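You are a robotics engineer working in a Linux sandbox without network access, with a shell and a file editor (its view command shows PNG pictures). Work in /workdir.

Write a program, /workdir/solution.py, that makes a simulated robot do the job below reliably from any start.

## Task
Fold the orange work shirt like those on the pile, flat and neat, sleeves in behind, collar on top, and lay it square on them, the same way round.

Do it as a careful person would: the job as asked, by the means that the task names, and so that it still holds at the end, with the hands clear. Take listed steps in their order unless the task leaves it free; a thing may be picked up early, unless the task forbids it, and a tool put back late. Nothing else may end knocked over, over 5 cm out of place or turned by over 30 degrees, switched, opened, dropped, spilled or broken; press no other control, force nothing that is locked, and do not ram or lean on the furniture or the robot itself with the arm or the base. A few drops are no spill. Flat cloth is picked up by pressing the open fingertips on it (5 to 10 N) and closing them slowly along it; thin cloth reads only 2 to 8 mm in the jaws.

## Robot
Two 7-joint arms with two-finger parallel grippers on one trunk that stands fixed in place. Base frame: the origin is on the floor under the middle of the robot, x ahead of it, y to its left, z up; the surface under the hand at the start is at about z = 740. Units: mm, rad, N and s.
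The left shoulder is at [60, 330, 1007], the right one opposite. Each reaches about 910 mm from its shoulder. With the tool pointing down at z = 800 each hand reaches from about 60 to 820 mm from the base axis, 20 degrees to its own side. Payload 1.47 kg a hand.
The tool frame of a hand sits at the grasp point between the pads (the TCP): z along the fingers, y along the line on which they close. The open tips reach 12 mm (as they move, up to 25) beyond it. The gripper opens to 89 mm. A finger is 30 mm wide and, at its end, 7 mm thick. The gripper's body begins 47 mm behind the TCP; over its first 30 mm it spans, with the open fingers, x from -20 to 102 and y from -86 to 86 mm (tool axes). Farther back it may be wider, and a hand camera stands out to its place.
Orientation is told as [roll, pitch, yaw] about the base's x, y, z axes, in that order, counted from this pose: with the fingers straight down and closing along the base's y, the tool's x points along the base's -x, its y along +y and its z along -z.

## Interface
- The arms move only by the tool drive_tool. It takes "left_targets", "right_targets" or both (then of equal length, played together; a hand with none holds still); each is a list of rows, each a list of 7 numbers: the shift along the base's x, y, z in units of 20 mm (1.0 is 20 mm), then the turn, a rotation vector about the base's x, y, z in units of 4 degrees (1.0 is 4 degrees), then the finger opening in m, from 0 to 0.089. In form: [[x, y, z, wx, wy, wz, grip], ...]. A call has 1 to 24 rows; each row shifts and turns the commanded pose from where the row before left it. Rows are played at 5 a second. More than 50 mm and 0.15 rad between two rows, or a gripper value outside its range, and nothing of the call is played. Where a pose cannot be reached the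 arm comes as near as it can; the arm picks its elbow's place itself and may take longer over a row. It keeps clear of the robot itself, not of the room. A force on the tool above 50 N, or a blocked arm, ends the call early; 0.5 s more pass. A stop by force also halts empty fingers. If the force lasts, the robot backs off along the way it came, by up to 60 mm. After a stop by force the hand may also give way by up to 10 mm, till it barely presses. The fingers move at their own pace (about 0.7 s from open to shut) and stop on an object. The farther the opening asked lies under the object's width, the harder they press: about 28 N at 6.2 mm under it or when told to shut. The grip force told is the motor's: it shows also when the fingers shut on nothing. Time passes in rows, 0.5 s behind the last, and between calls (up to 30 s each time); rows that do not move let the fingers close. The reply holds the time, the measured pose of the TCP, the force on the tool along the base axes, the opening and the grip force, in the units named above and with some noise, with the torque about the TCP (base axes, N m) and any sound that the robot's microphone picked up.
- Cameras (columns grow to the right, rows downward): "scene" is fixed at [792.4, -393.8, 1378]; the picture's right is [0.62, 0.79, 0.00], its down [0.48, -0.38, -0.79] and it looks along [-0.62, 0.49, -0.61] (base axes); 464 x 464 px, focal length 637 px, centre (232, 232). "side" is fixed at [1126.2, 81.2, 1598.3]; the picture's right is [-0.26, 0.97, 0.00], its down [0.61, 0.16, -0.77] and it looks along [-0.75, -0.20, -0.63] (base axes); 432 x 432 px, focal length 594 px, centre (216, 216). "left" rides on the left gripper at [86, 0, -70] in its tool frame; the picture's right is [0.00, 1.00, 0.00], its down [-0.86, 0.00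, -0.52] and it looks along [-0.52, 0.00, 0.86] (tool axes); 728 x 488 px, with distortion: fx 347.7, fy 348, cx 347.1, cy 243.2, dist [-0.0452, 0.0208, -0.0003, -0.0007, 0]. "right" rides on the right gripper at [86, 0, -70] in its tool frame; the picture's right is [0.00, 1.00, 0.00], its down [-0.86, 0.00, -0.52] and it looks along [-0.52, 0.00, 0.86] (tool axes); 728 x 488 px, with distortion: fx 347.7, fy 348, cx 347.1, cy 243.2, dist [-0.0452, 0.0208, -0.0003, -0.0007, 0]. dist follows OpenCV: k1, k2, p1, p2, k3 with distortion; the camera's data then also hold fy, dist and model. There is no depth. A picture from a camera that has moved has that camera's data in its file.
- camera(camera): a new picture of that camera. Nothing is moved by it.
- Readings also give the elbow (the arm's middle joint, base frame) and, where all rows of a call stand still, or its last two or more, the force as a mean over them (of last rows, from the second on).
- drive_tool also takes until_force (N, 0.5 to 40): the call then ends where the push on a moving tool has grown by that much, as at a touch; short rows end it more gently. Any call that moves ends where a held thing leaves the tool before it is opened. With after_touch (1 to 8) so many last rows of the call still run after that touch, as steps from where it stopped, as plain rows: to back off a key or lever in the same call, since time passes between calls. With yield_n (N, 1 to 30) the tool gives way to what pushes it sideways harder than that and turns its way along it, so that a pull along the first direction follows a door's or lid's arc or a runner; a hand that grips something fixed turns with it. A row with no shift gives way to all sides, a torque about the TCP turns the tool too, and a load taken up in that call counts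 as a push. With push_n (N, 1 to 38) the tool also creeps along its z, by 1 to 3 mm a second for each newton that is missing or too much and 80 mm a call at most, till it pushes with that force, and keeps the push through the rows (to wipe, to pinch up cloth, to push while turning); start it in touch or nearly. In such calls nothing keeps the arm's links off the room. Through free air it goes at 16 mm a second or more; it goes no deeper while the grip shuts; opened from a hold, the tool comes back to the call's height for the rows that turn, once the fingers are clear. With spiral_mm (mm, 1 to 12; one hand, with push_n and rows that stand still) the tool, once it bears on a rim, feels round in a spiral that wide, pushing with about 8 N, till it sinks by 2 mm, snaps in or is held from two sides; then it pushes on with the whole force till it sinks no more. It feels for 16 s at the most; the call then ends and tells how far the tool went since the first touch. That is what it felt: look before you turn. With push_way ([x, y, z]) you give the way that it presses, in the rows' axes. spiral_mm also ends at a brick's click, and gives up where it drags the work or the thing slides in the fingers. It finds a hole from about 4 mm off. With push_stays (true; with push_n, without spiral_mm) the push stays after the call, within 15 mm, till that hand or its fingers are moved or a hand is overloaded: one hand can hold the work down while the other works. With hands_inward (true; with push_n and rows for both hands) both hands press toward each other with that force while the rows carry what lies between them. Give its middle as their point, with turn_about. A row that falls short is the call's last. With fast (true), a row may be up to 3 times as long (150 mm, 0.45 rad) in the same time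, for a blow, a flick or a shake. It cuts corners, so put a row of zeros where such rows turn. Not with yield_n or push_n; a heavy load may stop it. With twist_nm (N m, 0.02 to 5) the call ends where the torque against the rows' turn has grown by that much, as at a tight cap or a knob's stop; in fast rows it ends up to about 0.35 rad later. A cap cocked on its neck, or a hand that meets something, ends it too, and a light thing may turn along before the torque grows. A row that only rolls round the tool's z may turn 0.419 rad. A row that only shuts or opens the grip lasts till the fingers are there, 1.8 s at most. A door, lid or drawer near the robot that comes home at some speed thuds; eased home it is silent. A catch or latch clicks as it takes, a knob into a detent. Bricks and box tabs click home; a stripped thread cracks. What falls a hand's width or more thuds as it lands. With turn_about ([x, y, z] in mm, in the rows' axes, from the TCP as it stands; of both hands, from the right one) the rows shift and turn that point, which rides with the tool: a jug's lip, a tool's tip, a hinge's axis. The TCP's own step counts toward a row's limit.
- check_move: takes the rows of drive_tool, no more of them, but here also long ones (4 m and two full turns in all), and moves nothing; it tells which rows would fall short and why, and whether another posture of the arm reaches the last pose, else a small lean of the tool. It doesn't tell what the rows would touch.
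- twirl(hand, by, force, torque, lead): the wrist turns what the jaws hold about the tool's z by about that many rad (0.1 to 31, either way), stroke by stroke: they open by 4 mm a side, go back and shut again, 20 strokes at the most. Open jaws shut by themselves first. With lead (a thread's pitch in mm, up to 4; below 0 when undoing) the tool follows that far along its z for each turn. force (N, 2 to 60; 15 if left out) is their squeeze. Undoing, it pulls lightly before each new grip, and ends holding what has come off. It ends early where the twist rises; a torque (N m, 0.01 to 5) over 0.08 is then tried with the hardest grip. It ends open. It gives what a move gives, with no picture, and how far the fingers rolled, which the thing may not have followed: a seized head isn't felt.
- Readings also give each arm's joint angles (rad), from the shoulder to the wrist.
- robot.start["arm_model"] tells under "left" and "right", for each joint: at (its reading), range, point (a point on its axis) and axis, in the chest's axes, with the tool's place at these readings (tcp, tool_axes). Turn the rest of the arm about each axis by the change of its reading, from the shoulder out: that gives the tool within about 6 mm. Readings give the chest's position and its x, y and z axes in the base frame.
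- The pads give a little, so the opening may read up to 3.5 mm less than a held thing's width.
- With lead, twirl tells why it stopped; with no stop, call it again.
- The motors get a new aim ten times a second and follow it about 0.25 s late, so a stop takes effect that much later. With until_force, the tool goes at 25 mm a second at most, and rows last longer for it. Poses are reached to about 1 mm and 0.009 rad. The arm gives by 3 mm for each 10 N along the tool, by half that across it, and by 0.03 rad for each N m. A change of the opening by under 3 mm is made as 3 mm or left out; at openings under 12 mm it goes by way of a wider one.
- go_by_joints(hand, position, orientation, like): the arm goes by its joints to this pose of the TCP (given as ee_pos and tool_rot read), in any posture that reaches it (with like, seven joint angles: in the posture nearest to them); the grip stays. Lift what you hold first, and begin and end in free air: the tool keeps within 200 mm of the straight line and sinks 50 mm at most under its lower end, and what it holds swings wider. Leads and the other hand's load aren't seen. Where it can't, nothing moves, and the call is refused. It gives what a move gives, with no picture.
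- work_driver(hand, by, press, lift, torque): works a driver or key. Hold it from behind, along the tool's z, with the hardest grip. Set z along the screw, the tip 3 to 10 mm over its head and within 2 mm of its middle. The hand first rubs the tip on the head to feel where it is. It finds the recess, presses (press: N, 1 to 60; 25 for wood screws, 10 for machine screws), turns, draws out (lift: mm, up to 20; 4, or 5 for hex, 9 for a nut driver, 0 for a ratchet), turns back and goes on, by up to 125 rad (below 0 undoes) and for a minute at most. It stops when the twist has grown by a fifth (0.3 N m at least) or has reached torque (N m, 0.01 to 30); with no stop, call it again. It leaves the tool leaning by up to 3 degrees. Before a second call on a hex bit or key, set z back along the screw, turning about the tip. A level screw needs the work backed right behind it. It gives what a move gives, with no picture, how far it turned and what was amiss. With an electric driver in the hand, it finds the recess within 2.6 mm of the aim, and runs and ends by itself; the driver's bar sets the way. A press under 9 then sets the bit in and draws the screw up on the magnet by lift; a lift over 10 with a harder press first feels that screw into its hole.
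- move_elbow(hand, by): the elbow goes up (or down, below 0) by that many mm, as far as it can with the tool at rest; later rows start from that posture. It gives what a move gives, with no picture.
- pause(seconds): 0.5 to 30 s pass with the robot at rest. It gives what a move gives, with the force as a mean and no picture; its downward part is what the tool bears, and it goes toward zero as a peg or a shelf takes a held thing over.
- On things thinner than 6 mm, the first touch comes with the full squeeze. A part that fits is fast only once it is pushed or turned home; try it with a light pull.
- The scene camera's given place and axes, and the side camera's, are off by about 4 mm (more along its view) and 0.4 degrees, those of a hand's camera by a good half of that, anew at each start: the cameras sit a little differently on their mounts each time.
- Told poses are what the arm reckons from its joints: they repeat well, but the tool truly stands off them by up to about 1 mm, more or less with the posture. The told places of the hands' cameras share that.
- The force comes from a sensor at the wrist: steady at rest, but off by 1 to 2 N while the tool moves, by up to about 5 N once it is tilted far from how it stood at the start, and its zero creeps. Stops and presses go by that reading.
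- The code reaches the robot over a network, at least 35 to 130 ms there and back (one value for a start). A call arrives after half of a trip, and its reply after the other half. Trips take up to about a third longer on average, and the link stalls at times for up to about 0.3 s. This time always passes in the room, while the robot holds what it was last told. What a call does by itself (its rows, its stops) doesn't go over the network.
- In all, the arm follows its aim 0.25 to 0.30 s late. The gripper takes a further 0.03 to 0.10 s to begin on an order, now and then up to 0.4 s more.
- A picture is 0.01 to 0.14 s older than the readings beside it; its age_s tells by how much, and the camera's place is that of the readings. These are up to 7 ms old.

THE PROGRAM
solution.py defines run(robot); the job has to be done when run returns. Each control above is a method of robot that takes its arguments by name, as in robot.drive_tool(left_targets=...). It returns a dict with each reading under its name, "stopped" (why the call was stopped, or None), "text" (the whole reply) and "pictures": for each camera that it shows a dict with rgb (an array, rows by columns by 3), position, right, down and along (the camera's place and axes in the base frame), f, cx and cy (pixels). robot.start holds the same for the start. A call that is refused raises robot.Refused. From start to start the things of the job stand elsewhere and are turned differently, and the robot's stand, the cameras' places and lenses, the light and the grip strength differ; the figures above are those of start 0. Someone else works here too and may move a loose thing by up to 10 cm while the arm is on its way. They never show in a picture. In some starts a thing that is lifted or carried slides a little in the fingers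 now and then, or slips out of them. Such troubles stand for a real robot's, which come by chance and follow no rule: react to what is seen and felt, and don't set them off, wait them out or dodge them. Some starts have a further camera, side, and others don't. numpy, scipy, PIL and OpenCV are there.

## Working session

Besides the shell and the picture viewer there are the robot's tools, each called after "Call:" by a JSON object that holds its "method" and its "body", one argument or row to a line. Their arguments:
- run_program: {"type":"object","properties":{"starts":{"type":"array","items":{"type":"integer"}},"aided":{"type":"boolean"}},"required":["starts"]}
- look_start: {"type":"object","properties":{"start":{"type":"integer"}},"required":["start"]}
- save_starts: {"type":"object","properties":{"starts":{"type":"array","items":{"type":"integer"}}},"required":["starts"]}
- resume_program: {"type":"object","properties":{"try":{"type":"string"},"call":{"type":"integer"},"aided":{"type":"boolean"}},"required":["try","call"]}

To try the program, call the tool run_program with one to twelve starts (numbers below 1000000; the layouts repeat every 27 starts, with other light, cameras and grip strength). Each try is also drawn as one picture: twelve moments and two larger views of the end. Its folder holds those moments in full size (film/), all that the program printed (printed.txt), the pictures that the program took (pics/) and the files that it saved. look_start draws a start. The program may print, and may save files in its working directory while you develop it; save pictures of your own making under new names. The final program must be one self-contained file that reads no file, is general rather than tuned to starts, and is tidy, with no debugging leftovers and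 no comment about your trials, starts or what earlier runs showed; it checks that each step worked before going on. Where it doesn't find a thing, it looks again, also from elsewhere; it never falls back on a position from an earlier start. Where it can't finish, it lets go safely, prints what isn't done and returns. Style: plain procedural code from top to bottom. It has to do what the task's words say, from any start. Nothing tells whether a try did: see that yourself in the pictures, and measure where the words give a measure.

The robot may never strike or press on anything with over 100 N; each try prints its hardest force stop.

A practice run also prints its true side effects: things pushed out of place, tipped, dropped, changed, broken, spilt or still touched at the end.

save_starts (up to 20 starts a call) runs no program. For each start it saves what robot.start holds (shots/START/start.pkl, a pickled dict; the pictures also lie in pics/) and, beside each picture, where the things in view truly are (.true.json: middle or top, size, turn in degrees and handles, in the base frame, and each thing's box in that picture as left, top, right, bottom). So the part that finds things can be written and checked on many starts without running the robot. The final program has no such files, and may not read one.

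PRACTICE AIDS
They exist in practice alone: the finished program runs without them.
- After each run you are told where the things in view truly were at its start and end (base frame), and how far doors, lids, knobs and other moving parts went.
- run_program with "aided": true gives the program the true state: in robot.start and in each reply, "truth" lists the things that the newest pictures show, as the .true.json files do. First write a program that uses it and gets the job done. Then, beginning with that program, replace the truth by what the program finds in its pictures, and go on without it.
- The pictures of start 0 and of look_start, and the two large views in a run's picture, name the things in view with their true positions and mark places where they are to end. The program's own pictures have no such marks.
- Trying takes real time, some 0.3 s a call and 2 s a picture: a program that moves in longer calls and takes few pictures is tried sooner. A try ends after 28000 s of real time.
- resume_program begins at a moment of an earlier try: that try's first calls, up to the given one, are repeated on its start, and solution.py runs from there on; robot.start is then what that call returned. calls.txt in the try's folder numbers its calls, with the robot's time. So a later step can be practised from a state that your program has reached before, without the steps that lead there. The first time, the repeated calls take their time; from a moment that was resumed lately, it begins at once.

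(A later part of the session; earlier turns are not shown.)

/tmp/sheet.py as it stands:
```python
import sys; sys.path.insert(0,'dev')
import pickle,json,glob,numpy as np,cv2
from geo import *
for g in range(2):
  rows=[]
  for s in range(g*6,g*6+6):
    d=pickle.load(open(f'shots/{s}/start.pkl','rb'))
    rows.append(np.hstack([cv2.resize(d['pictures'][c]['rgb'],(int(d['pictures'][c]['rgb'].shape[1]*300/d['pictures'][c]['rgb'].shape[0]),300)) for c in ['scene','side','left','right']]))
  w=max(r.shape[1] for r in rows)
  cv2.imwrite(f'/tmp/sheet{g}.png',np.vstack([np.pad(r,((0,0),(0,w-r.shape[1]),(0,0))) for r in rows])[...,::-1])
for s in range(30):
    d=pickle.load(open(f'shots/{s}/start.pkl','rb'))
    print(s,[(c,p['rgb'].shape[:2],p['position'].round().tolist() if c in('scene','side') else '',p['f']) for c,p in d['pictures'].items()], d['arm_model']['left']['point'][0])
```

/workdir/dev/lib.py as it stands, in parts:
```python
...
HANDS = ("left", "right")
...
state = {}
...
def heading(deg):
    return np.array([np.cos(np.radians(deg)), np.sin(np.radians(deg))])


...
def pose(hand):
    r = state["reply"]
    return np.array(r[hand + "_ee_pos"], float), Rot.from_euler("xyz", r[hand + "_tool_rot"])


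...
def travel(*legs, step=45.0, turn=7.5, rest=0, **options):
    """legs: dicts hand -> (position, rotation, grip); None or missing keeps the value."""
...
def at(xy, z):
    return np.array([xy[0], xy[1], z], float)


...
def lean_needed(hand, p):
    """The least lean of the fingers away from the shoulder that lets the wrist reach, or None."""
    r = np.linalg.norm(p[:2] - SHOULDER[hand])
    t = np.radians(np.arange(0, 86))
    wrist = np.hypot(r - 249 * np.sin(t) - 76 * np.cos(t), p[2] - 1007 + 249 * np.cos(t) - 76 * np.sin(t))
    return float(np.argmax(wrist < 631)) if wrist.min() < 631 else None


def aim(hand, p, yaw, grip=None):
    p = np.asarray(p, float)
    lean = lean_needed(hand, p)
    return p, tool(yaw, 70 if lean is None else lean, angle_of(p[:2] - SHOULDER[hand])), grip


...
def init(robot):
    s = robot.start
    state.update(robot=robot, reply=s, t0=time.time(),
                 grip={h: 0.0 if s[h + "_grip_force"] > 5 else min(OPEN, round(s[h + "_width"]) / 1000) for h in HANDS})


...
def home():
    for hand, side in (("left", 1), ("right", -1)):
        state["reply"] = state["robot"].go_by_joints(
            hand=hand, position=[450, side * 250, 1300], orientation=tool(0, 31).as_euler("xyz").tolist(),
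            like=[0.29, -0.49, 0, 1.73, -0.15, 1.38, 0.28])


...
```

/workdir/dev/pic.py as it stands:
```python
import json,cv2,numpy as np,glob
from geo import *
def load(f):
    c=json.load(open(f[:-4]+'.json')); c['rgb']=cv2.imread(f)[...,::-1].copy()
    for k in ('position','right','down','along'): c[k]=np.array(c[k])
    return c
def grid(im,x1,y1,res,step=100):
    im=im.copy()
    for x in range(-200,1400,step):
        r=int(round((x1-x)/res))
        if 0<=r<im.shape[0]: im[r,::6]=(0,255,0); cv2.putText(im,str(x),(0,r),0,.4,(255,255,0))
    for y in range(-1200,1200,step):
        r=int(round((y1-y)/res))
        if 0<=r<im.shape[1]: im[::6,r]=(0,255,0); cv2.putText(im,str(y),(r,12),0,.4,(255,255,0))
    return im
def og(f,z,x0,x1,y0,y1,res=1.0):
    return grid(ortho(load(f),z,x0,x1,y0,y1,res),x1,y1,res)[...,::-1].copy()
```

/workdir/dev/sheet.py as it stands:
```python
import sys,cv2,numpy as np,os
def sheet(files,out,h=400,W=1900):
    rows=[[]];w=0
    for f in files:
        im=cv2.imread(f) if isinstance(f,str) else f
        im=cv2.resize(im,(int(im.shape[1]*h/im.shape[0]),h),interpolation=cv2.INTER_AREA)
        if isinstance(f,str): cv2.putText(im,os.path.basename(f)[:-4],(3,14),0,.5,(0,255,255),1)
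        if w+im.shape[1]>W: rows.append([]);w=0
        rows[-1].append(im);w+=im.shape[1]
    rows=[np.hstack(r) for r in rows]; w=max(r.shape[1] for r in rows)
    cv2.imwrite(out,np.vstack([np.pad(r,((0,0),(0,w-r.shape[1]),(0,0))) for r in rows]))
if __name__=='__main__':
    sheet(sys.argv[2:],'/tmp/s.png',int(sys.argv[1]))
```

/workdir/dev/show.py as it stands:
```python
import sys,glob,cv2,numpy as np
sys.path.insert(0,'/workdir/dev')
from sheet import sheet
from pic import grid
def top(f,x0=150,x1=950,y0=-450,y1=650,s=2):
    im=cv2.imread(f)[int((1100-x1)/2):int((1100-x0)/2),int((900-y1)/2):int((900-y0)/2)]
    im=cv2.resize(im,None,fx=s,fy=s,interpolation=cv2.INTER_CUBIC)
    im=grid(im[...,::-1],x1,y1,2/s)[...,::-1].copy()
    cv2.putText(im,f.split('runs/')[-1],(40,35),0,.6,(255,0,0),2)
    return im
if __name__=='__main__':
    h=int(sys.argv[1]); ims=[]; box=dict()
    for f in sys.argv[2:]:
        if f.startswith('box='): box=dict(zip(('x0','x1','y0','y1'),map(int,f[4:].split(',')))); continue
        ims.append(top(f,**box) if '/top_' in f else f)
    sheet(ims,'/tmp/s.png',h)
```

View /tmp/s.png

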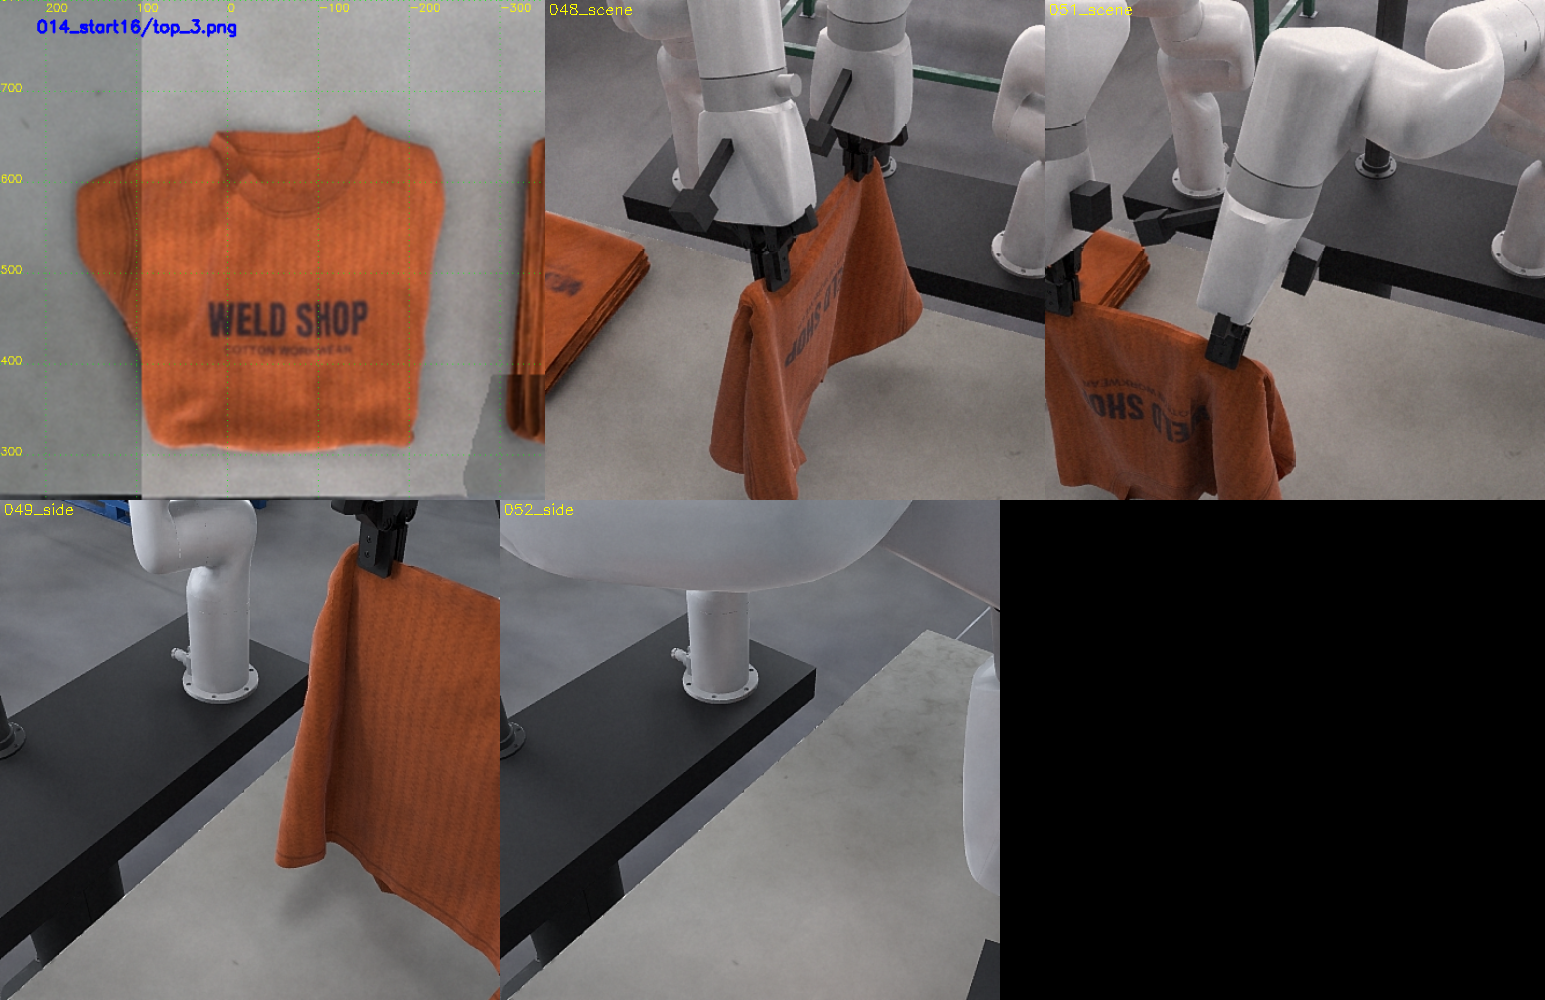

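View /workdir/runs/014_start16/film.png

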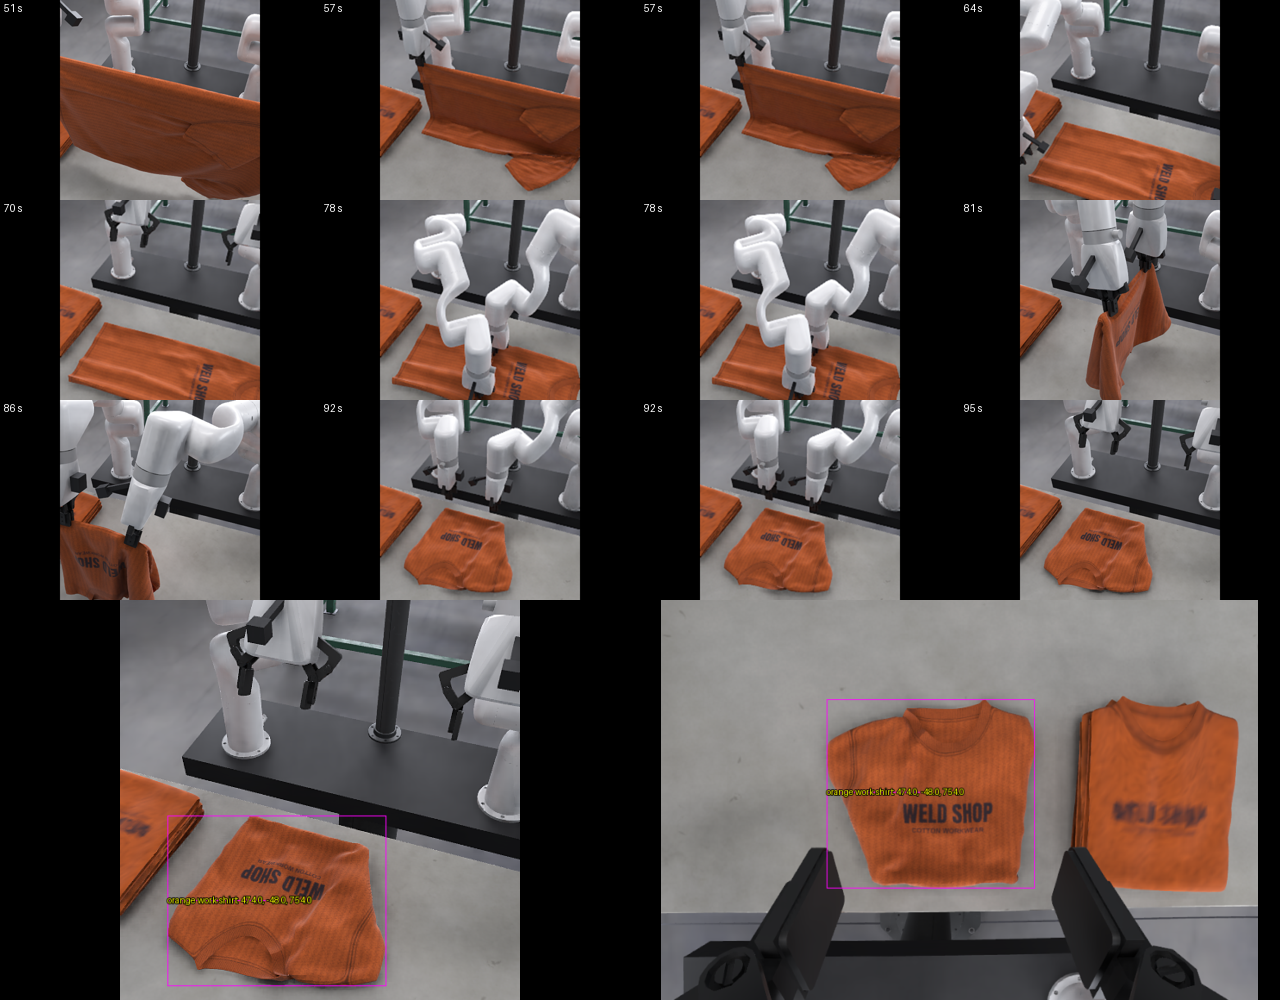

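```bash
cd /workdir; ls runs/*/top_*; python3 dev/show.py 330 runs/009_start0/top_1.png runs/009_start7/top_1.png runs/010_start8/top_1.png runs/011_start16/top_1.png runs/005_start1/top_1.png runs/005_start23/top_1.png runs/005_start8/top_1.png runs/005_start17/top_1.png runs/011_start16/top_0.png; python3 -c "
import json
d=json.load(open('shots/0/pics/000_scene.true.json')) if 0 else None
"; ls shots shots/0 shots/0/*
```

```text
runs/006_start17/top_0.png
runs/006_start17/top_1.png
runs/006_start7/top_0.png
runs/006_start7/top_1.png
runs/009_start0/top_0.png
runs/009_start0/top_1.png
runs/009_start0/top_2.png
runs/009_start7/top_0.png
runs/009_start7/top_1.png
runs/009_start7/top_2.png
runs/010_start0/top_0.png
runs/010_start0/top_1.png
runs/010_start0/top_2.png
runs/010_start0/top_3.png
runs/010_start0/top_4.png
runs/010_start8/top_0.png
runs/010_start8/top_1.png
runs/010_start8/top_2.png
runs/010_start8/top_3.png
runs/010_start8/top_4.png
runs/011_start0/top_0.png
runs/011_start0/top_1.png
runs/011_start0/top_2.png
runs/011_start0/top_3.png
runs/011_start0/top_4.png
runs/011_start0/top_pile.png
runs/011_start16/top_0.png
runs/011_start16/top_1.png
runs/011_start16/top_2.png
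runs/011_start16/top_3.png
runs/011_start16/top_4.png
runs/011_start16/top_pile.png
runs/012_start0/top_0.png
runs/012_start0/top_pile.png
runs/013_start16/top_2.png
runs/014_start16/top_2.png
runs/014_start16/top_3.png
shots/0/start.pkl

shots:
0
1
10
11
12
13
14
15
16
17
18
19
2
20
21
22
23
24
25
26
27
28
29
3
4
5
6
7
8
9

shots/0:
pics
start.pkl

shots/0/pics:
000_left.json
000_left.png
000_left.true.json
000_right.json
000_right.png
000_right.true.json
000_scene.json
000_scene.png
000_scene.true.json
000_side.json
000_side.png
000_side.true.json[ WARN:0@0.071] global loadsave.cpp:275 findDecoder imread_('runs/005_start1/top_1.png'): can't open/read file: check file path/integrity
Traceback (most recent call last):
  File "/workdir/dev/show.py", line 15, in <module>
    ims.append(top(f,**box) if '/top_' in f else f)
               ~~~^^^^^^^^^
  File "/workdir/dev/show.py", line 6, in top
    im=cv2.imread(f)[int((1100-x1)/2):int((1100-x0)/2),int((900-y1)/2):int((900-y0)/2)]
       ~~~~~~~~~~~~~^^^^^^^^^^^^^^^^^^^^^^^^^^^^^^^^^^^^^^^^^^^^^^^^^^^^^^^^^^^^^^^^^^^
TypeError: 'NoneType' object is not subscriptable
```

View /tmp/s.png

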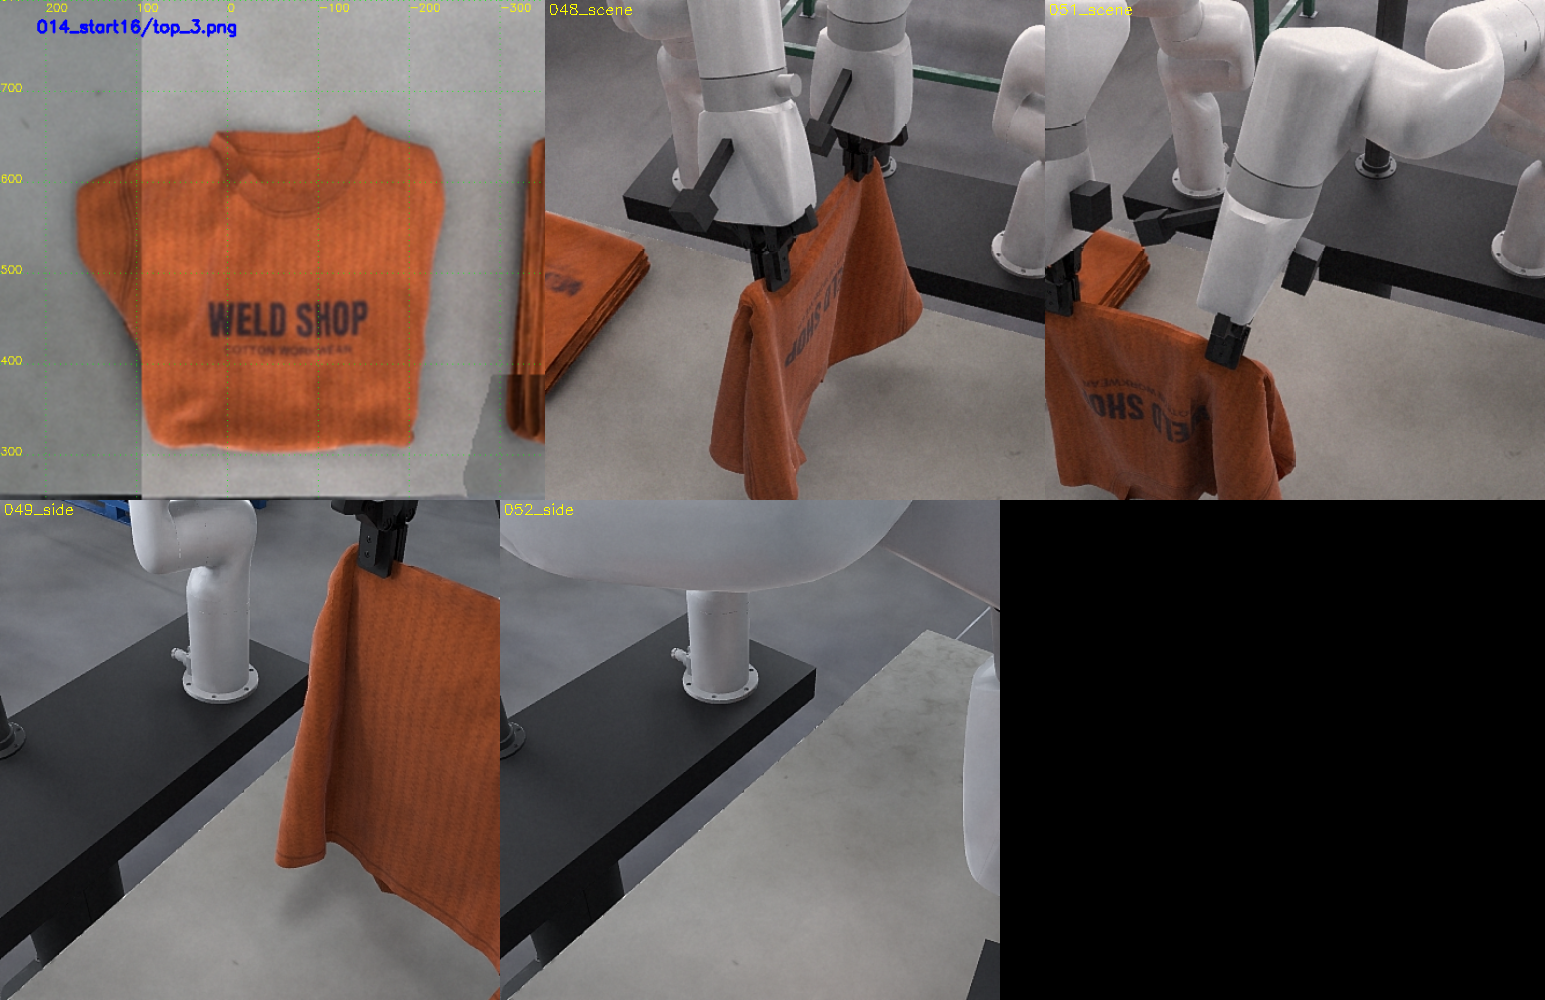

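```bash
cd /workdir; python3 dev/show.py 370 runs/006_start17/top_[01].png runs/006_start7/top_1.png runs/009_start0/top_1.png runs/009_start7/top_1.png runs/010_start8/top_[01].png runs/011_start16/top_[01].png; python3 -c "
import json
for t in json.load(open('shots/0/pics/000_scene.true.json')): print(t)
" | cut -c1-900; cat runs/006_start17/printed.txt | cut -c1-250 | head -20; sed -n '/^def run/,$p' runs/006_start17/solution.py | head -40
```

```text
time_s
things
0 t=8.6 real=13 l [450, 250, 1300] F[-0.2, 0.3, 0.2] w88.8 r [450, -250, 1300] F[0.0, 0.3, 0.0] w88.8
  truth  own [[419, 288, 742], [396, -158, 745], [567, -135, 741], [516, 246, 741]] neck [594.0, 22.0, 742.0] top 806.0 open 0.37
A {'left': array([611.49924251, 211.1461231 ]), 'right': array([ 692.01791224, -108.72635834])} [0.96970551 0.24427696]
pinch t=21.1 real=161 l [613, 210, 769] F[-0.3, 0.1, 7.0] w4.0 r [694, -107, 768] F[-0.4, -0.1, 6.9] w4.0
hang t=25.7 real=224 l [699, 215, 1393] F[0.1, 0.0, -0.6] w4.0 r [698, -156, 1394] F[0.1, 1.5, -1.1] w3.6
  truth  own [[680, 286, 796], [642, -181, 783], [760, -167, 1230], [766, 238, 1270]] neck [768.0, 22.0, 1347.0] top 1409.0 open 0.17
laid t=31.1 real=276 l [279, 216, 790] F[0.0, -0.1, 0.0] w4.0 r [280, -155, 790] F[0.5, 0.6, 0.0] w3.6
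  truth  own [[734, 290, 742], [681, -183, 742], [375, -224, 762], [364, 216, 752]] neck [344.0, 23.0, 746.0] top 785.0 open 0.68
1 t=36.1 real=300 l [421, 250, 1301] F[-0.3, 0.1, 0.1] w88.4 r [420, -100, 1300] F[0.1, 0.7, -0.1] w88.8
  truth  own [[734, 290, 742], [681, -183, 742], [373, -230, 762], [365, 216, 752]] neck [345.0, 23.0, 746.0] top 784.0 open 0.68
def run(robot):
    init(robot)
    variant = "A" if robot.start["left_ee_pos"][0] > 437 else "S"
    home()
    rgb = survey("0", 250, -250, 450)
    shirt = max(blobs(rgb), key=lambda m: GRID[m][:, 1].mean())
    pts, out = find_shoulders(shirt)
    print(variant, pts, out)
    yaw = angle_of(out)
    pinch({h: (pts[h], tool(yaw)) for h in HANDS})
    def both(c, z, ang, span, tilt):
        return {h: (at(np.array(c) + s * span / 2 * perp(heading(ang)), z), tool(ang, tilt, ang)) for h, s in (("left", 1), ("right", -1))}
    c = (pts["left"] + pts["right"]) / 2
    span = np.linalg.norm(pts["left"] - pts["right"])
    if variant == "S":
        travel(both(c + [-60, 0], 1000, yaw / 2, span + 20, 10), both([400, 150], 1400, 0, span + 40, 35))
        peek("hang", ("scene", "side"))
        travel(both([330, 130], 1350, 0, span + 40, 35), both([500, 130], 1150, 0, span + 40, 20), both([520, 160], 960, 10, span + 40, 10),
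               both([640, 260], 780, 25, span + 40, 15))
    else:
        travel(both(c + [0, 0], 1000, yaw / 2, span + 20, 20), both([700, 30], 1400, 0, span + 40, 60))
        peek("hang", ("scene", "side"))
        travel(both([830, 30], 1350, 0, span + 40, 72), both([560, 30], 1050, 0, span + 40, 45), both([280, 30], 790, 0, span + 40, 10))
    peek("laid", ("scene", "side"))
    travel({h: (None, None, 0.05) for h in HANDS} | {"rows": 3}, {h: (pose(h)[0] + [0, 0, 120],) for h in HANDS})
    survey("1")
```

View /tmp/s.png

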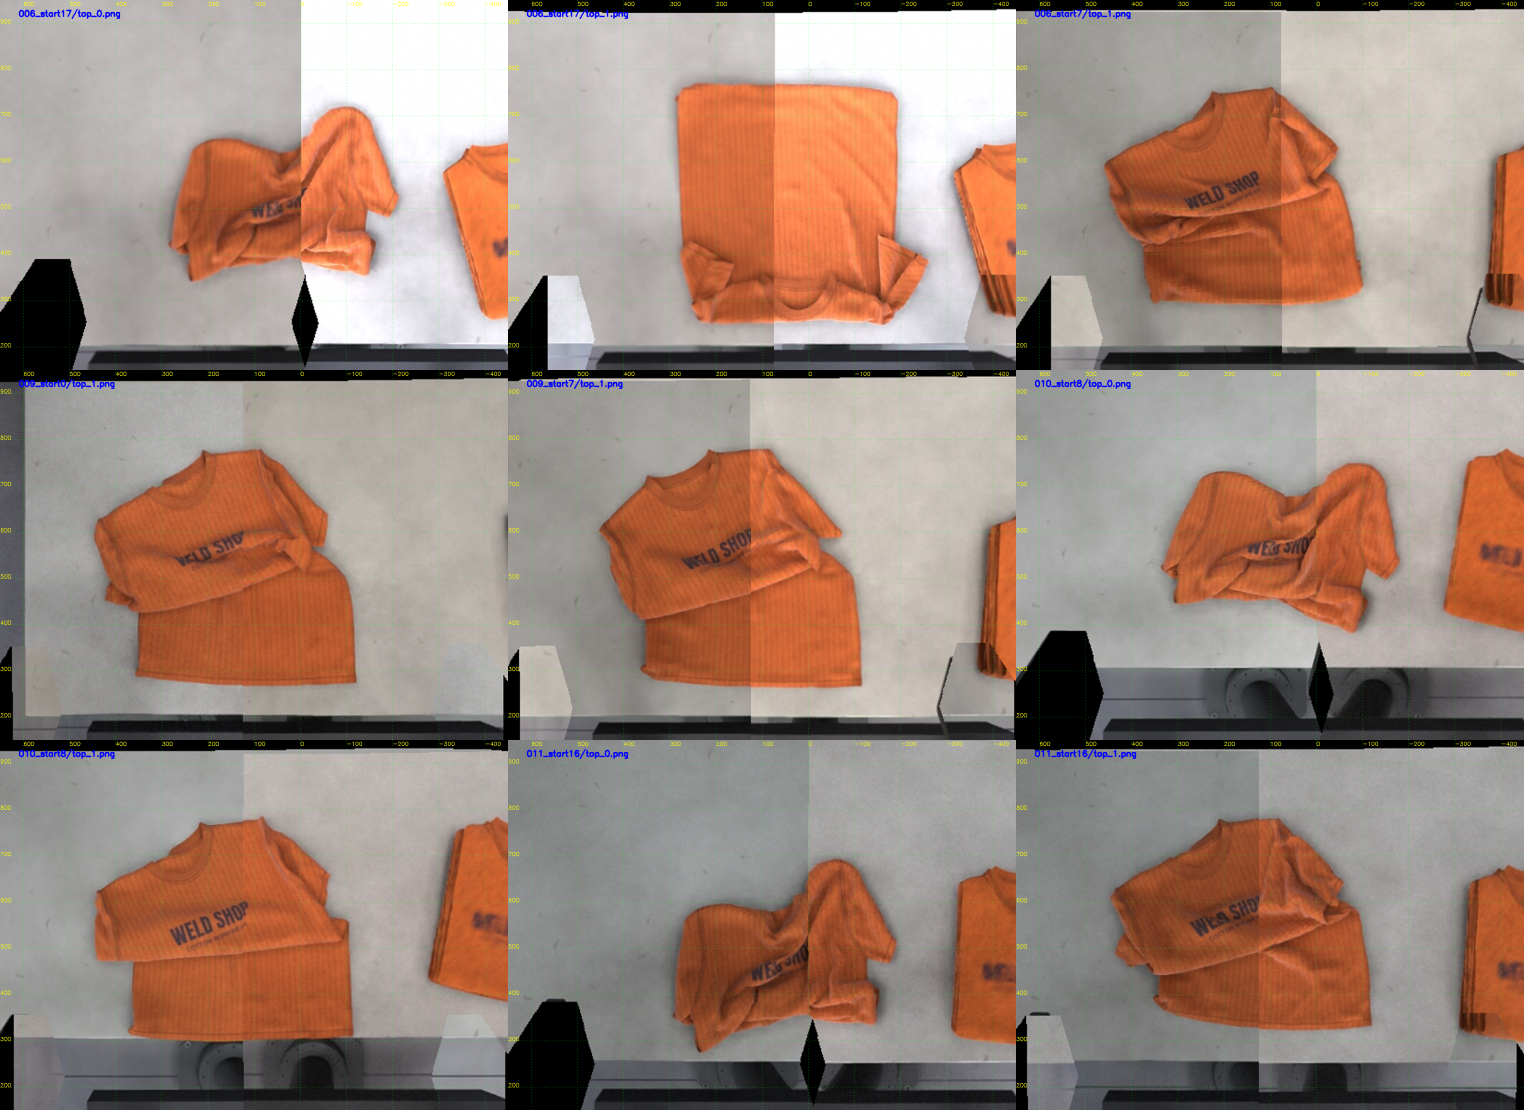

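```bash
cd /workdir; cat > dev/e12.py <<'EOF'
def line(a, b, z, yaw, step=45):
    return {"left": aim("left", at(a, z), yaw), "right": aim("right", at(b, z), yaw), "step": step}


def go(tag, leg):
    travel(leg)
    r = state["reply"]
    print(tag, [(np.round(pose(h)[0] - leg[h][0]).astype(int).tolist(), round(np.degrees((pose(h)[1] * leg[h][1].inv()).magnitude())),
                 lean_needed(h, leg[h][0]), np.round(r[h + "_elbow"]).astype(int).tolist(), round(r[h + "_joint angles"][6], 1)) for h in HANDS])


def run(robot):
    init(robot)
    home()
    go("pre", line([620, 210], [690, -100], 900, 15))
    go("up", line([600, 150], [480, -180], 1200, -25))
    for y, z in ((-70, 1380), (20, 1290), (230, 1250), (400, 1045), (320, 970), (100, 850)):
        go("S1 %d %d" % (y, z), line([720, y], [350, y], z, -90))
    go("grab", line([670, 360], [670, 70], 850, -90))
    go("lift", line([560, 300], [660, 30], 1100, -70))
    for c, turn in (((490, -190), -5), ((650, -190), -5), ((430, -190), -5), ((490, -290), -5), ((490, -190), 18)):
        f, l = heading(turn), heading(turn + 90)
        for v, z in ((270, 1310), (190, 1180), (25, 1030), (-95, 1030), (-200, 1095), (-140, 1120), (-70, 1040), (135, 850)):
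            p = np.array(c) + v * l
            go("S2 %s %d: %d %d" % (c, turn, v, z), line(p - 160 * f, p + 125 * f, z, turn))
EOF
cat dev/lib.py dev/st.py dev/e12.py > solution.py
```

```text
(no output)
```

Call:
{"method": "run_program", "body": {
  "starts": [0],
  "aided": true
}}

```text
start 0: the program ran to its end; ended at 122 s after 55 calls; force stops 0; side effects: none; picture: runs/015_start0/film.png
truly, at the start (base frame, mm): orange work shirt middle [408.0, -37.0, 759.0], its own corners (two of the hem, then the upper outer ends) [[287.0, 182.0, 742.0], [366.0, -258.0, 745.0], [527.0, -197.0, 741.0], [391.0, 163.0, 741.0]], the middle of its top edge [518.0, -38.0, 742.0], 37% lying open; folded orange work shirt middle [506.0, -603.0, 789.0], turned -84.0 degrees; folded orange work shirt middle [515.0, -589.0, 769.0], turned -83.0 degrees; folded orange work shirt middle [511.0, -597.0, 749.0], turned -85.0 degrees
truly, at the end (base frame, mm): orange work shirt middle [408.0, -37.0, 759.0], its own corners (two of the hem, then the upper outer ends) [[287.0, 182.0, 742.0], [366.0, -258.0, 745.0], [527.0, -197.0, 741.0], [391.0, 163.0, 741.0]], the middle of its top edge [518.0, -38.0, 742.0], 37% lying open
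 167 0 3 stops so far: 1 time_s: 83.9
left_ee_pos: [258.6, -310.2, 1111.4]
left_tool_
SHORT 121 1 3 stops so far: 1 time_s: 84.8
left_ee_pos: [259.6, -302.7, 1103.9]
left_tool_
SHORT 38 2 3 stops so far: 1 time_s: 85.8
left_ee_pos: [262.6, -270.0, 1067.6]
left_tool_
S2 (430, -190) -5: -70 1040 [([-2, -24, 28], 4, 0.0, [51, 96, 1191], 0.8), ([1, 1, 0], 0, 0.0, [135, -371, 1292], 0.4)]
S2 (430, -190) -5: 135 850 [([0, 0, 0], 0, 0.0, [-52, 175, 1235], 0.3), ([0, -2, -1], 0, 0.0, [273, -350, 1214], 1.0)]
S2 (490, -290) -5: 270 1310 [([1, 0, -1], 0, 10.0, [84, 227, 1285], 0.5), ([-1, 1, 0], 1, 38.0, [220, -305, 1257], 0.8)]
S2 (490, -290) -5: 190 1180 [([0, 0, 1], 0, 0.0, [65, 177, 1262], 0.6), ([0, 0, 0], 0, 12.0, [249, -314, 1237], 0.7)]
S2 (490, -290) -5: 25 1030 [([0, 1, 1], 0, 0.0, [100, 85, 1172], 0.7), ([0, 1, 0], 0, 0.0, [210, -404, 1253], 0.5)]
S2 (490, -290) -5: -95 1030 [([-1, 0, -1], 0, 21.0, [87, 70, 1149], 0.8), ([0, -2, 0], 0, 0.0, [183, -432, 1258], 0.2)]
S2 (490, -290) -5: -200 1095 [([1, 0, 0], 0, 51.0, [82, 59, 1129], 0.8), ([0, 1, 0], 0, 0.0, [187, -446, 1250], 0.0)]
S2 (490, -290) -5: -140 1120 [([0, -1, 0], 0, 39.0, [81, 77, 1163], 0.8), ([0, 0, 0], 0, 0.0, [193, -429, 1254], 0.1)]
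S2 (490, -290) -5: -70 1040 [([-1, 0, 2], 0, 18.0, [82, 78, 1163], 0.8), ([0, 0, 0], 0, 0.0, [185, -424, 1260], 0.3)]
S2 (490, -290) -5: 135 850 [([1, 1, -1], 0, 0.0, [13, 105, 1196], 0.4), ([0, -1, 0], 0, 0.0, [278, -387, 1201], 0.8)]
S2 (490, -190) 18: 270 1310 [([0, -1, 0], 0, 0.0, [48, 238, 1290], 1.0), ([-1, 1, 0], 0, 36.0, [208, -261, 1256], 0.7)]
S2 (490, -190) 18: 190 1180 [([-1, 0, 0], 0, 0.0, [-4, 211, 1272], 1.0), ([1, -1, 0], 0, 12.0, [240, -276, 1238], 0.6)]
S2 (490, -190) 18: 25 1030 [([1, 1, 1], 0, 0.0, [57, 101, 1197], 1.0), ([0, 2, 1], 0, 0.0, [249, -362, 1235], 0.4)]
S2 (490, -190) 18: -95 1030 [([-1, -1, -1], 0, 17.0, [106, 74, 1151], 1.1), ([0, -2, 0], 0, 0.0, [247, -400, 1228], 0.2)]
S2 (490, -190) 18: -200 1095 [([0, 0, 1], 0, 48.0, [105, 65, 1134], 1.1), ([0, 0, -1], 0, 1.0, [268, -396, 1210], -0.1)]
SHORT 23 1 2 stops so far: 1 time_s: 117.3
left_ee_pos: [387.6, -392.6, 1111.3]
left_tool
S2 (490, -190) 18: -140 1120 [([7, -20, -9], 5, 35.0, [95, 76, 1159], 1.1), ([0, 0, 0], 0, 1.0, [263, -373, 1221], 0.0)]
S2 (490, -190) 18: -70 1040 [([0, 0, 0], 0, 13.0, [102, 79, 1161], 1.1), ([0, 0, 2], 0, 0.0, [241, -384, 1237], 0.2)]
S2 (490, -190) 18: 135 850 [([0, 0, 0], 0, 0.0, [-36, 128, 1203], 0.8), ([0, 1, -1], 0, 0.0, [290, -329, 1196], 0.6)]
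```

```bash
cd /workdir; grep -v '^left_' runs/015_start0/printed.txt | cut -c1-170
```

```text
pre [([0, 0, 0], 0, 0.0, [220, 295, 1256], 0.5), ([0, 1, 0], 0, 0.0, [291, -248, 1176], 0.1)]
up [([0, 0, 0], 0, 8.0, [207, 286, 1262], -0.1), ([0, 0, -1], 0, 0.0, [106, -314, 1301], 0.8)]
S1 -70 1380 [([0, 0, 0], 0, 74.0, [235, 246, 1233], -0.9), ([1, 0, 0], 0, 19.0, [82, -306, 1303], 2.3)]
S1 20 1290 [([0, -1, 0], 0, 48.0, [230, 269, 1243], -1.0), ([-1, -1, 2], 0, 6.0, [128, -261, 1288], 2.5)]
S1 230 1250 [([1, 0, 1], 0, 32.0, [224, 323, 1255], -1.4), ([0, -1, 1], 0, 26.0, [146, -204, 1262], 2.7)]
STOP stopped in row 6 (left hand): the arm was blocked (arm near the other arm); the commanded pose is now the measured one
S1 400 1045 [([0, -27, 34], 5, 6.0, [272, 421, 1195], -1.3), ([-2, -32, 38], 2, 31.0, [169, -136, 1205], 2.9)]
S1 320 970 [([0, -3, 4], 1, 0.0, [307, 404, 1156], -1.2), ([2, 0, -1], 0, 9.0, [182, -110, 1167], 2.8)]
S1 100 850 [([1, 1, -1], 0, 0.0, [344, 298, 1091], -0.9), ([1, 1, -1], 0, 0.0, [159, -230, 1269], 2.6)]
grab [([0, -1, 1], 0, 0.0, [267, 478, 1162], -1.1), ([-1, 0, 1], 0, 7.0, [298, -192, 1120], 2.2)]
lift [([0, 1, 0], 1, 0.0, [161, 427, 1270], -0.8), ([1, -1, -2], 0, 18.0, [252, -233, 1213], 1.8)]
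S2 (490, -190) -5: 270 1310 [([0, 1, 0], 0, 0.0, [104, 275, 1296], 0.5), ([0, 0, 1], 0, 47.0, [207, -258, 1256], 0.8)]
S2 (490, -190) -5: 190 1180 [([-1, -1, 0], 0, 0.0, [99, 333, 1302], 0.8), ([0, 1, 0], 0, 19.0, [232, -260, 1239], 0.7)]
S2 (490, -190) -5: 25 1030 [([0, 0, 1], 0, 0.0, [79, 191, 1270], 0.8), ([-1, 0, 0], 0, 0.0, [213, -314, 1262], 0.4)]
SHORT 36 2 3 stops so far: 1 time_s: 42.3
S2 (490, -190) -5: -95 1030 [([3, 36, 0], 1, 3.0, [94, 130, 1225], 0.8), ([0, 1, 0], 0, 0.0, [180, -339, 1279], 0.2)]
S2 (490, -190) -5: -200 1095 [([0, -1, -2], 0, 28.0, [97, 101, 1193], 0.9), ([0, -2, 0], 0, 0.0, [178, -357, 1279], -0.0)]
S2 (490, -190) -5: -140 1120 [([-1, 0, 1], 0, 20.0, [96, 120, 1215], 0.9), ([0, 1, 1], 0, 0.0, [186, -345, 1276], 0.1)]
S2 (490, -190) -5: -70 1040 [([0, -1, 1], 0, 0.0, [111, 112, 1203], 0.9), ([0, 0, 0], 0, 0.0, [193, -360, 1272], 0.3)]
S2 (490, -190) -5: 135 850 [([0, -1, 0], 0, 0.0, [79, 222, 1284], 0.7), ([0, 0, -1], 0, 0.0, [290, -306, 1194], 0.8)]
SHORT 29 11 12 stops so far: 1 time_s: 53.3
S2 (650, -190) -5: 270 1310 [([-1, 1, 0], 0, 19.0, [133, 247, 1283], 0.2), ([-9, -7, -26], 4, None, [293, -208, 1146], 0.7)]
S2 (650, -190) -5: 190 1180 [([0, 1, 0], 0, 1.0, [168, 186, 1244], 0.3), ([-1, 1, 0], 0, 48.0, [280, -272, 1199], 0.7)]
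S2 (650, -190) -5: 25 1030 [([0, 0, 1], 0, 1.0, [170, 116, 1183], 0.5), ([0, 0, 1], 0, 18.0, [302, -310, 1179], 0.4)]
S2 (650, -190) -5: -95 1030 [([0, 0, 0], 0, 19.0, [153, 96, 1165], 0.6), ([0, -1, -1], 0, 13.0, [294, -351, 1190], 0.3)]
S2 (650, -190) -5: -200 1095 [([0, 1, 0], 0, 43.0, [139, 83, 1154], 0.6), ([0, 0, 1], 0, 18.0, [273, -382, 1208], 0.1)]
S2 (650, -190) -5: -140 1120 [([0, -1, 0], 0, 35.0, [136, 101, 1181], 0.6), ([0, 0, -1], 0, 21.0, [267, -365, 1218], 0.2)]
S2 (650, -190) -5: -70 1040 [([-1, -2, -1], 0, 15.0, [158, 99, 1168], 0.6), ([0, 0, 0], 0, 15.0, [292, -344, 1193], 0.3)]
S2 (650, -190) -5: 135 850 [([1, 2, 1], 0, 0.0, [125, 116, 1204], 0.2), ([0, -1, 0], 0, 17.0, [335, -267, 1101], 0.6)]
S2 (430, -190) -5: 270 1310 [([-1, -1, -1], 0, 0.0, [33, 265, 1296], 0.4), ([0, 0, 0], 0, 39.0, [192, -267, 1266], 0.9)]
S2 (430, -190) -5: 190 1180 [([0, 0, 0], 0, 0.0, [-35, 235, 1273], 0.4), ([0, 1, 0], 0, 11.0, [219, -269, 1251], 0.8)]
S2 (430, -190) -5: 25 1030 [([0, 0, 0], 0, 0.0, [-16, 160, 1239], 0.6), ([-1, -1, 0], 0, 0.0, [155, -322, 1289], 0.5)]
SHORT 102 1 3 stops so far: 1 time_s: 76.3
SHORT 51 2 3 stops so far: 1 time_s: 77.3
S2 (430, -190) -5: -95 1030 [([4, 51, 0], 0, 0.0, [16, 116, 1209], 0.7), ([0, 0, 0], 0, 0.0, [120, -329, 1299], 0.2)]
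SHORT 25 3 4 stops so far: 1 time_s: 79.5
S2 (430, -190) -5: -200 1095 [([2, 22, -9], 3, 24.0, [44, 90, 1182], 0.9), ([1, 0, 0], 0, 0.0, [118, -340, 1299], -0.0)]
S2 (430, -190) -5: -140 1120 [([-1, -2, -2], 0, 16.0, [59, 98, 1193], 0.9), ([0, 0, 0], 0, 0.0, [121, -340, 1298], 0.1)]
SHORT 167 0 3 stops so far: 1 time_s: 83.9
SHORT 121 1 3 stops so far: 1 time_s: 84.8
SHORT 38 2 3 stops so far: 1 time_s: 85.8
S2 (430, -190) -5: -70 1040 [([-2, -24, 28], 4, 0.0, [51, 96, 1191], 0.8), ([1, 1, 0], 0, 0.0, [135, -371, 1292], 0.4)]
S2 (430, -190) -5: 135 850 [([0, 0, 0], 0, 0.0, [-52, 175, 1235], 0.3), ([0, -2, -1], 0, 0.0, [273, -350, 1214], 1.0)]
S2 (490, -290) -5: 270 1310 [([1, 0, -1], 0, 10.0, [84, 227, 1285], 0.5), ([-1, 1, 0], 1, 38.0, [220, -305, 1257], 0.8)]
S2 (490, -290) -5: 190 1180 [([0, 0, 1], 0, 0.0, [65, 177, 1262], 0.6), ([0, 0, 0], 0, 12.0, [249, -314, 1237], 0.7)]
S2 (490, -290) -5: 25 1030 [([0, 1, 1], 0, 0.0, [100, 85, 1172], 0.7), ([0, 1, 0], 0, 0.0, [210, -404, 1253], 0.5)]
S2 (490, -290) -5: -95 1030 [([-1, 0, -1], 0, 21.0, [87, 70, 1149], 0.8), ([0, -2, 0], 0, 0.0, [183, -432, 1258], 0.2)]
S2 (490, -290) -5: -200 1095 [([1, 0, 0], 0, 51.0, [82, 59, 1129], 0.8), ([0, 1, 0], 0, 0.0, [187, -446, 1250], 0.0)]
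S2 (490, -290) -5: -140 1120 [([0, -1, 0], 0, 39.0, [81, 77, 1163], 0.8), ([0, 0, 0], 0, 0.0, [193, -429, 1254], 0.1)]
S2 (490, -290) -5: -70 1040 [([-1, 0, 2], 0, 18.0, [82, 78, 1163], 0.8), ([0, 0, 0], 0, 0.0, [185, -424, 1260], 0.3)]
S2 (490, -290) -5: 135 850 [([1, 1, -1], 0, 0.0, [13, 105, 1196], 0.4), ([0, -1, 0], 0, 0.0, [278, -387, 1201], 0.8)]
S2 (490, -190) 18: 270 1310 [([0, -1, 0], 0, 0.0, [48, 238, 1290], 1.0), ([-1, 1, 0], 0, 36.0, [208, -261, 1256], 0.7)]
S2 (490, -190) 18: 190 1180 [([-1, 0, 0], 0, 0.0, [-4, 211, 1272], 1.0), ([1, -1, 0], 0, 12.0, [240, -276, 1238], 0.6)]
S2 (490, -190) 18: 25 1030 [([1, 1, 1], 0, 0.0, [57, 101, 1197], 1.0), ([0, 2, 1], 0, 0.0, [249, -362, 1235], 0.4)]
S2 (490, -190) 18: -95 1030 [([-1, -1, -1], 0, 17.0, [106, 74, 1151], 1.1), ([0, -2, 0], 0, 0.0, [247, -400, 1228], 0.2)]
S2 (490, -190) 18: -200 1095 [([0, 0, 1], 0, 48.0, [105, 65, 1134], 1.1), ([0, 0, -1], 0, 1.0, [268, -396, 1210], -0.1)]
SHORT 23 1 2 stops so far: 1 time_s: 117.3
S2 (490, -190) 18: -140 1120 [([7, -20, -9], 5, 35.0, [95, 76, 1159], 1.1), ([0, 0, 0], 0, 1.0, [263, -373, 1221], 0.0)]
S2 (490, -190) 18: -70 1040 [([0, 0, 0], 0, 13.0, [102, 79, 1161], 1.1), ([0, 0, 2], 0, 0.0, [241, -384, 1237], 0.2)]
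S2 (490, -190) 18: 135 850 [([0, 0, 0], 0, 0.0, [-36, 128, 1203], 0.8), ([0, 1, -1], 0, 0.0, [290, -329, 1196], 0.6)]
```

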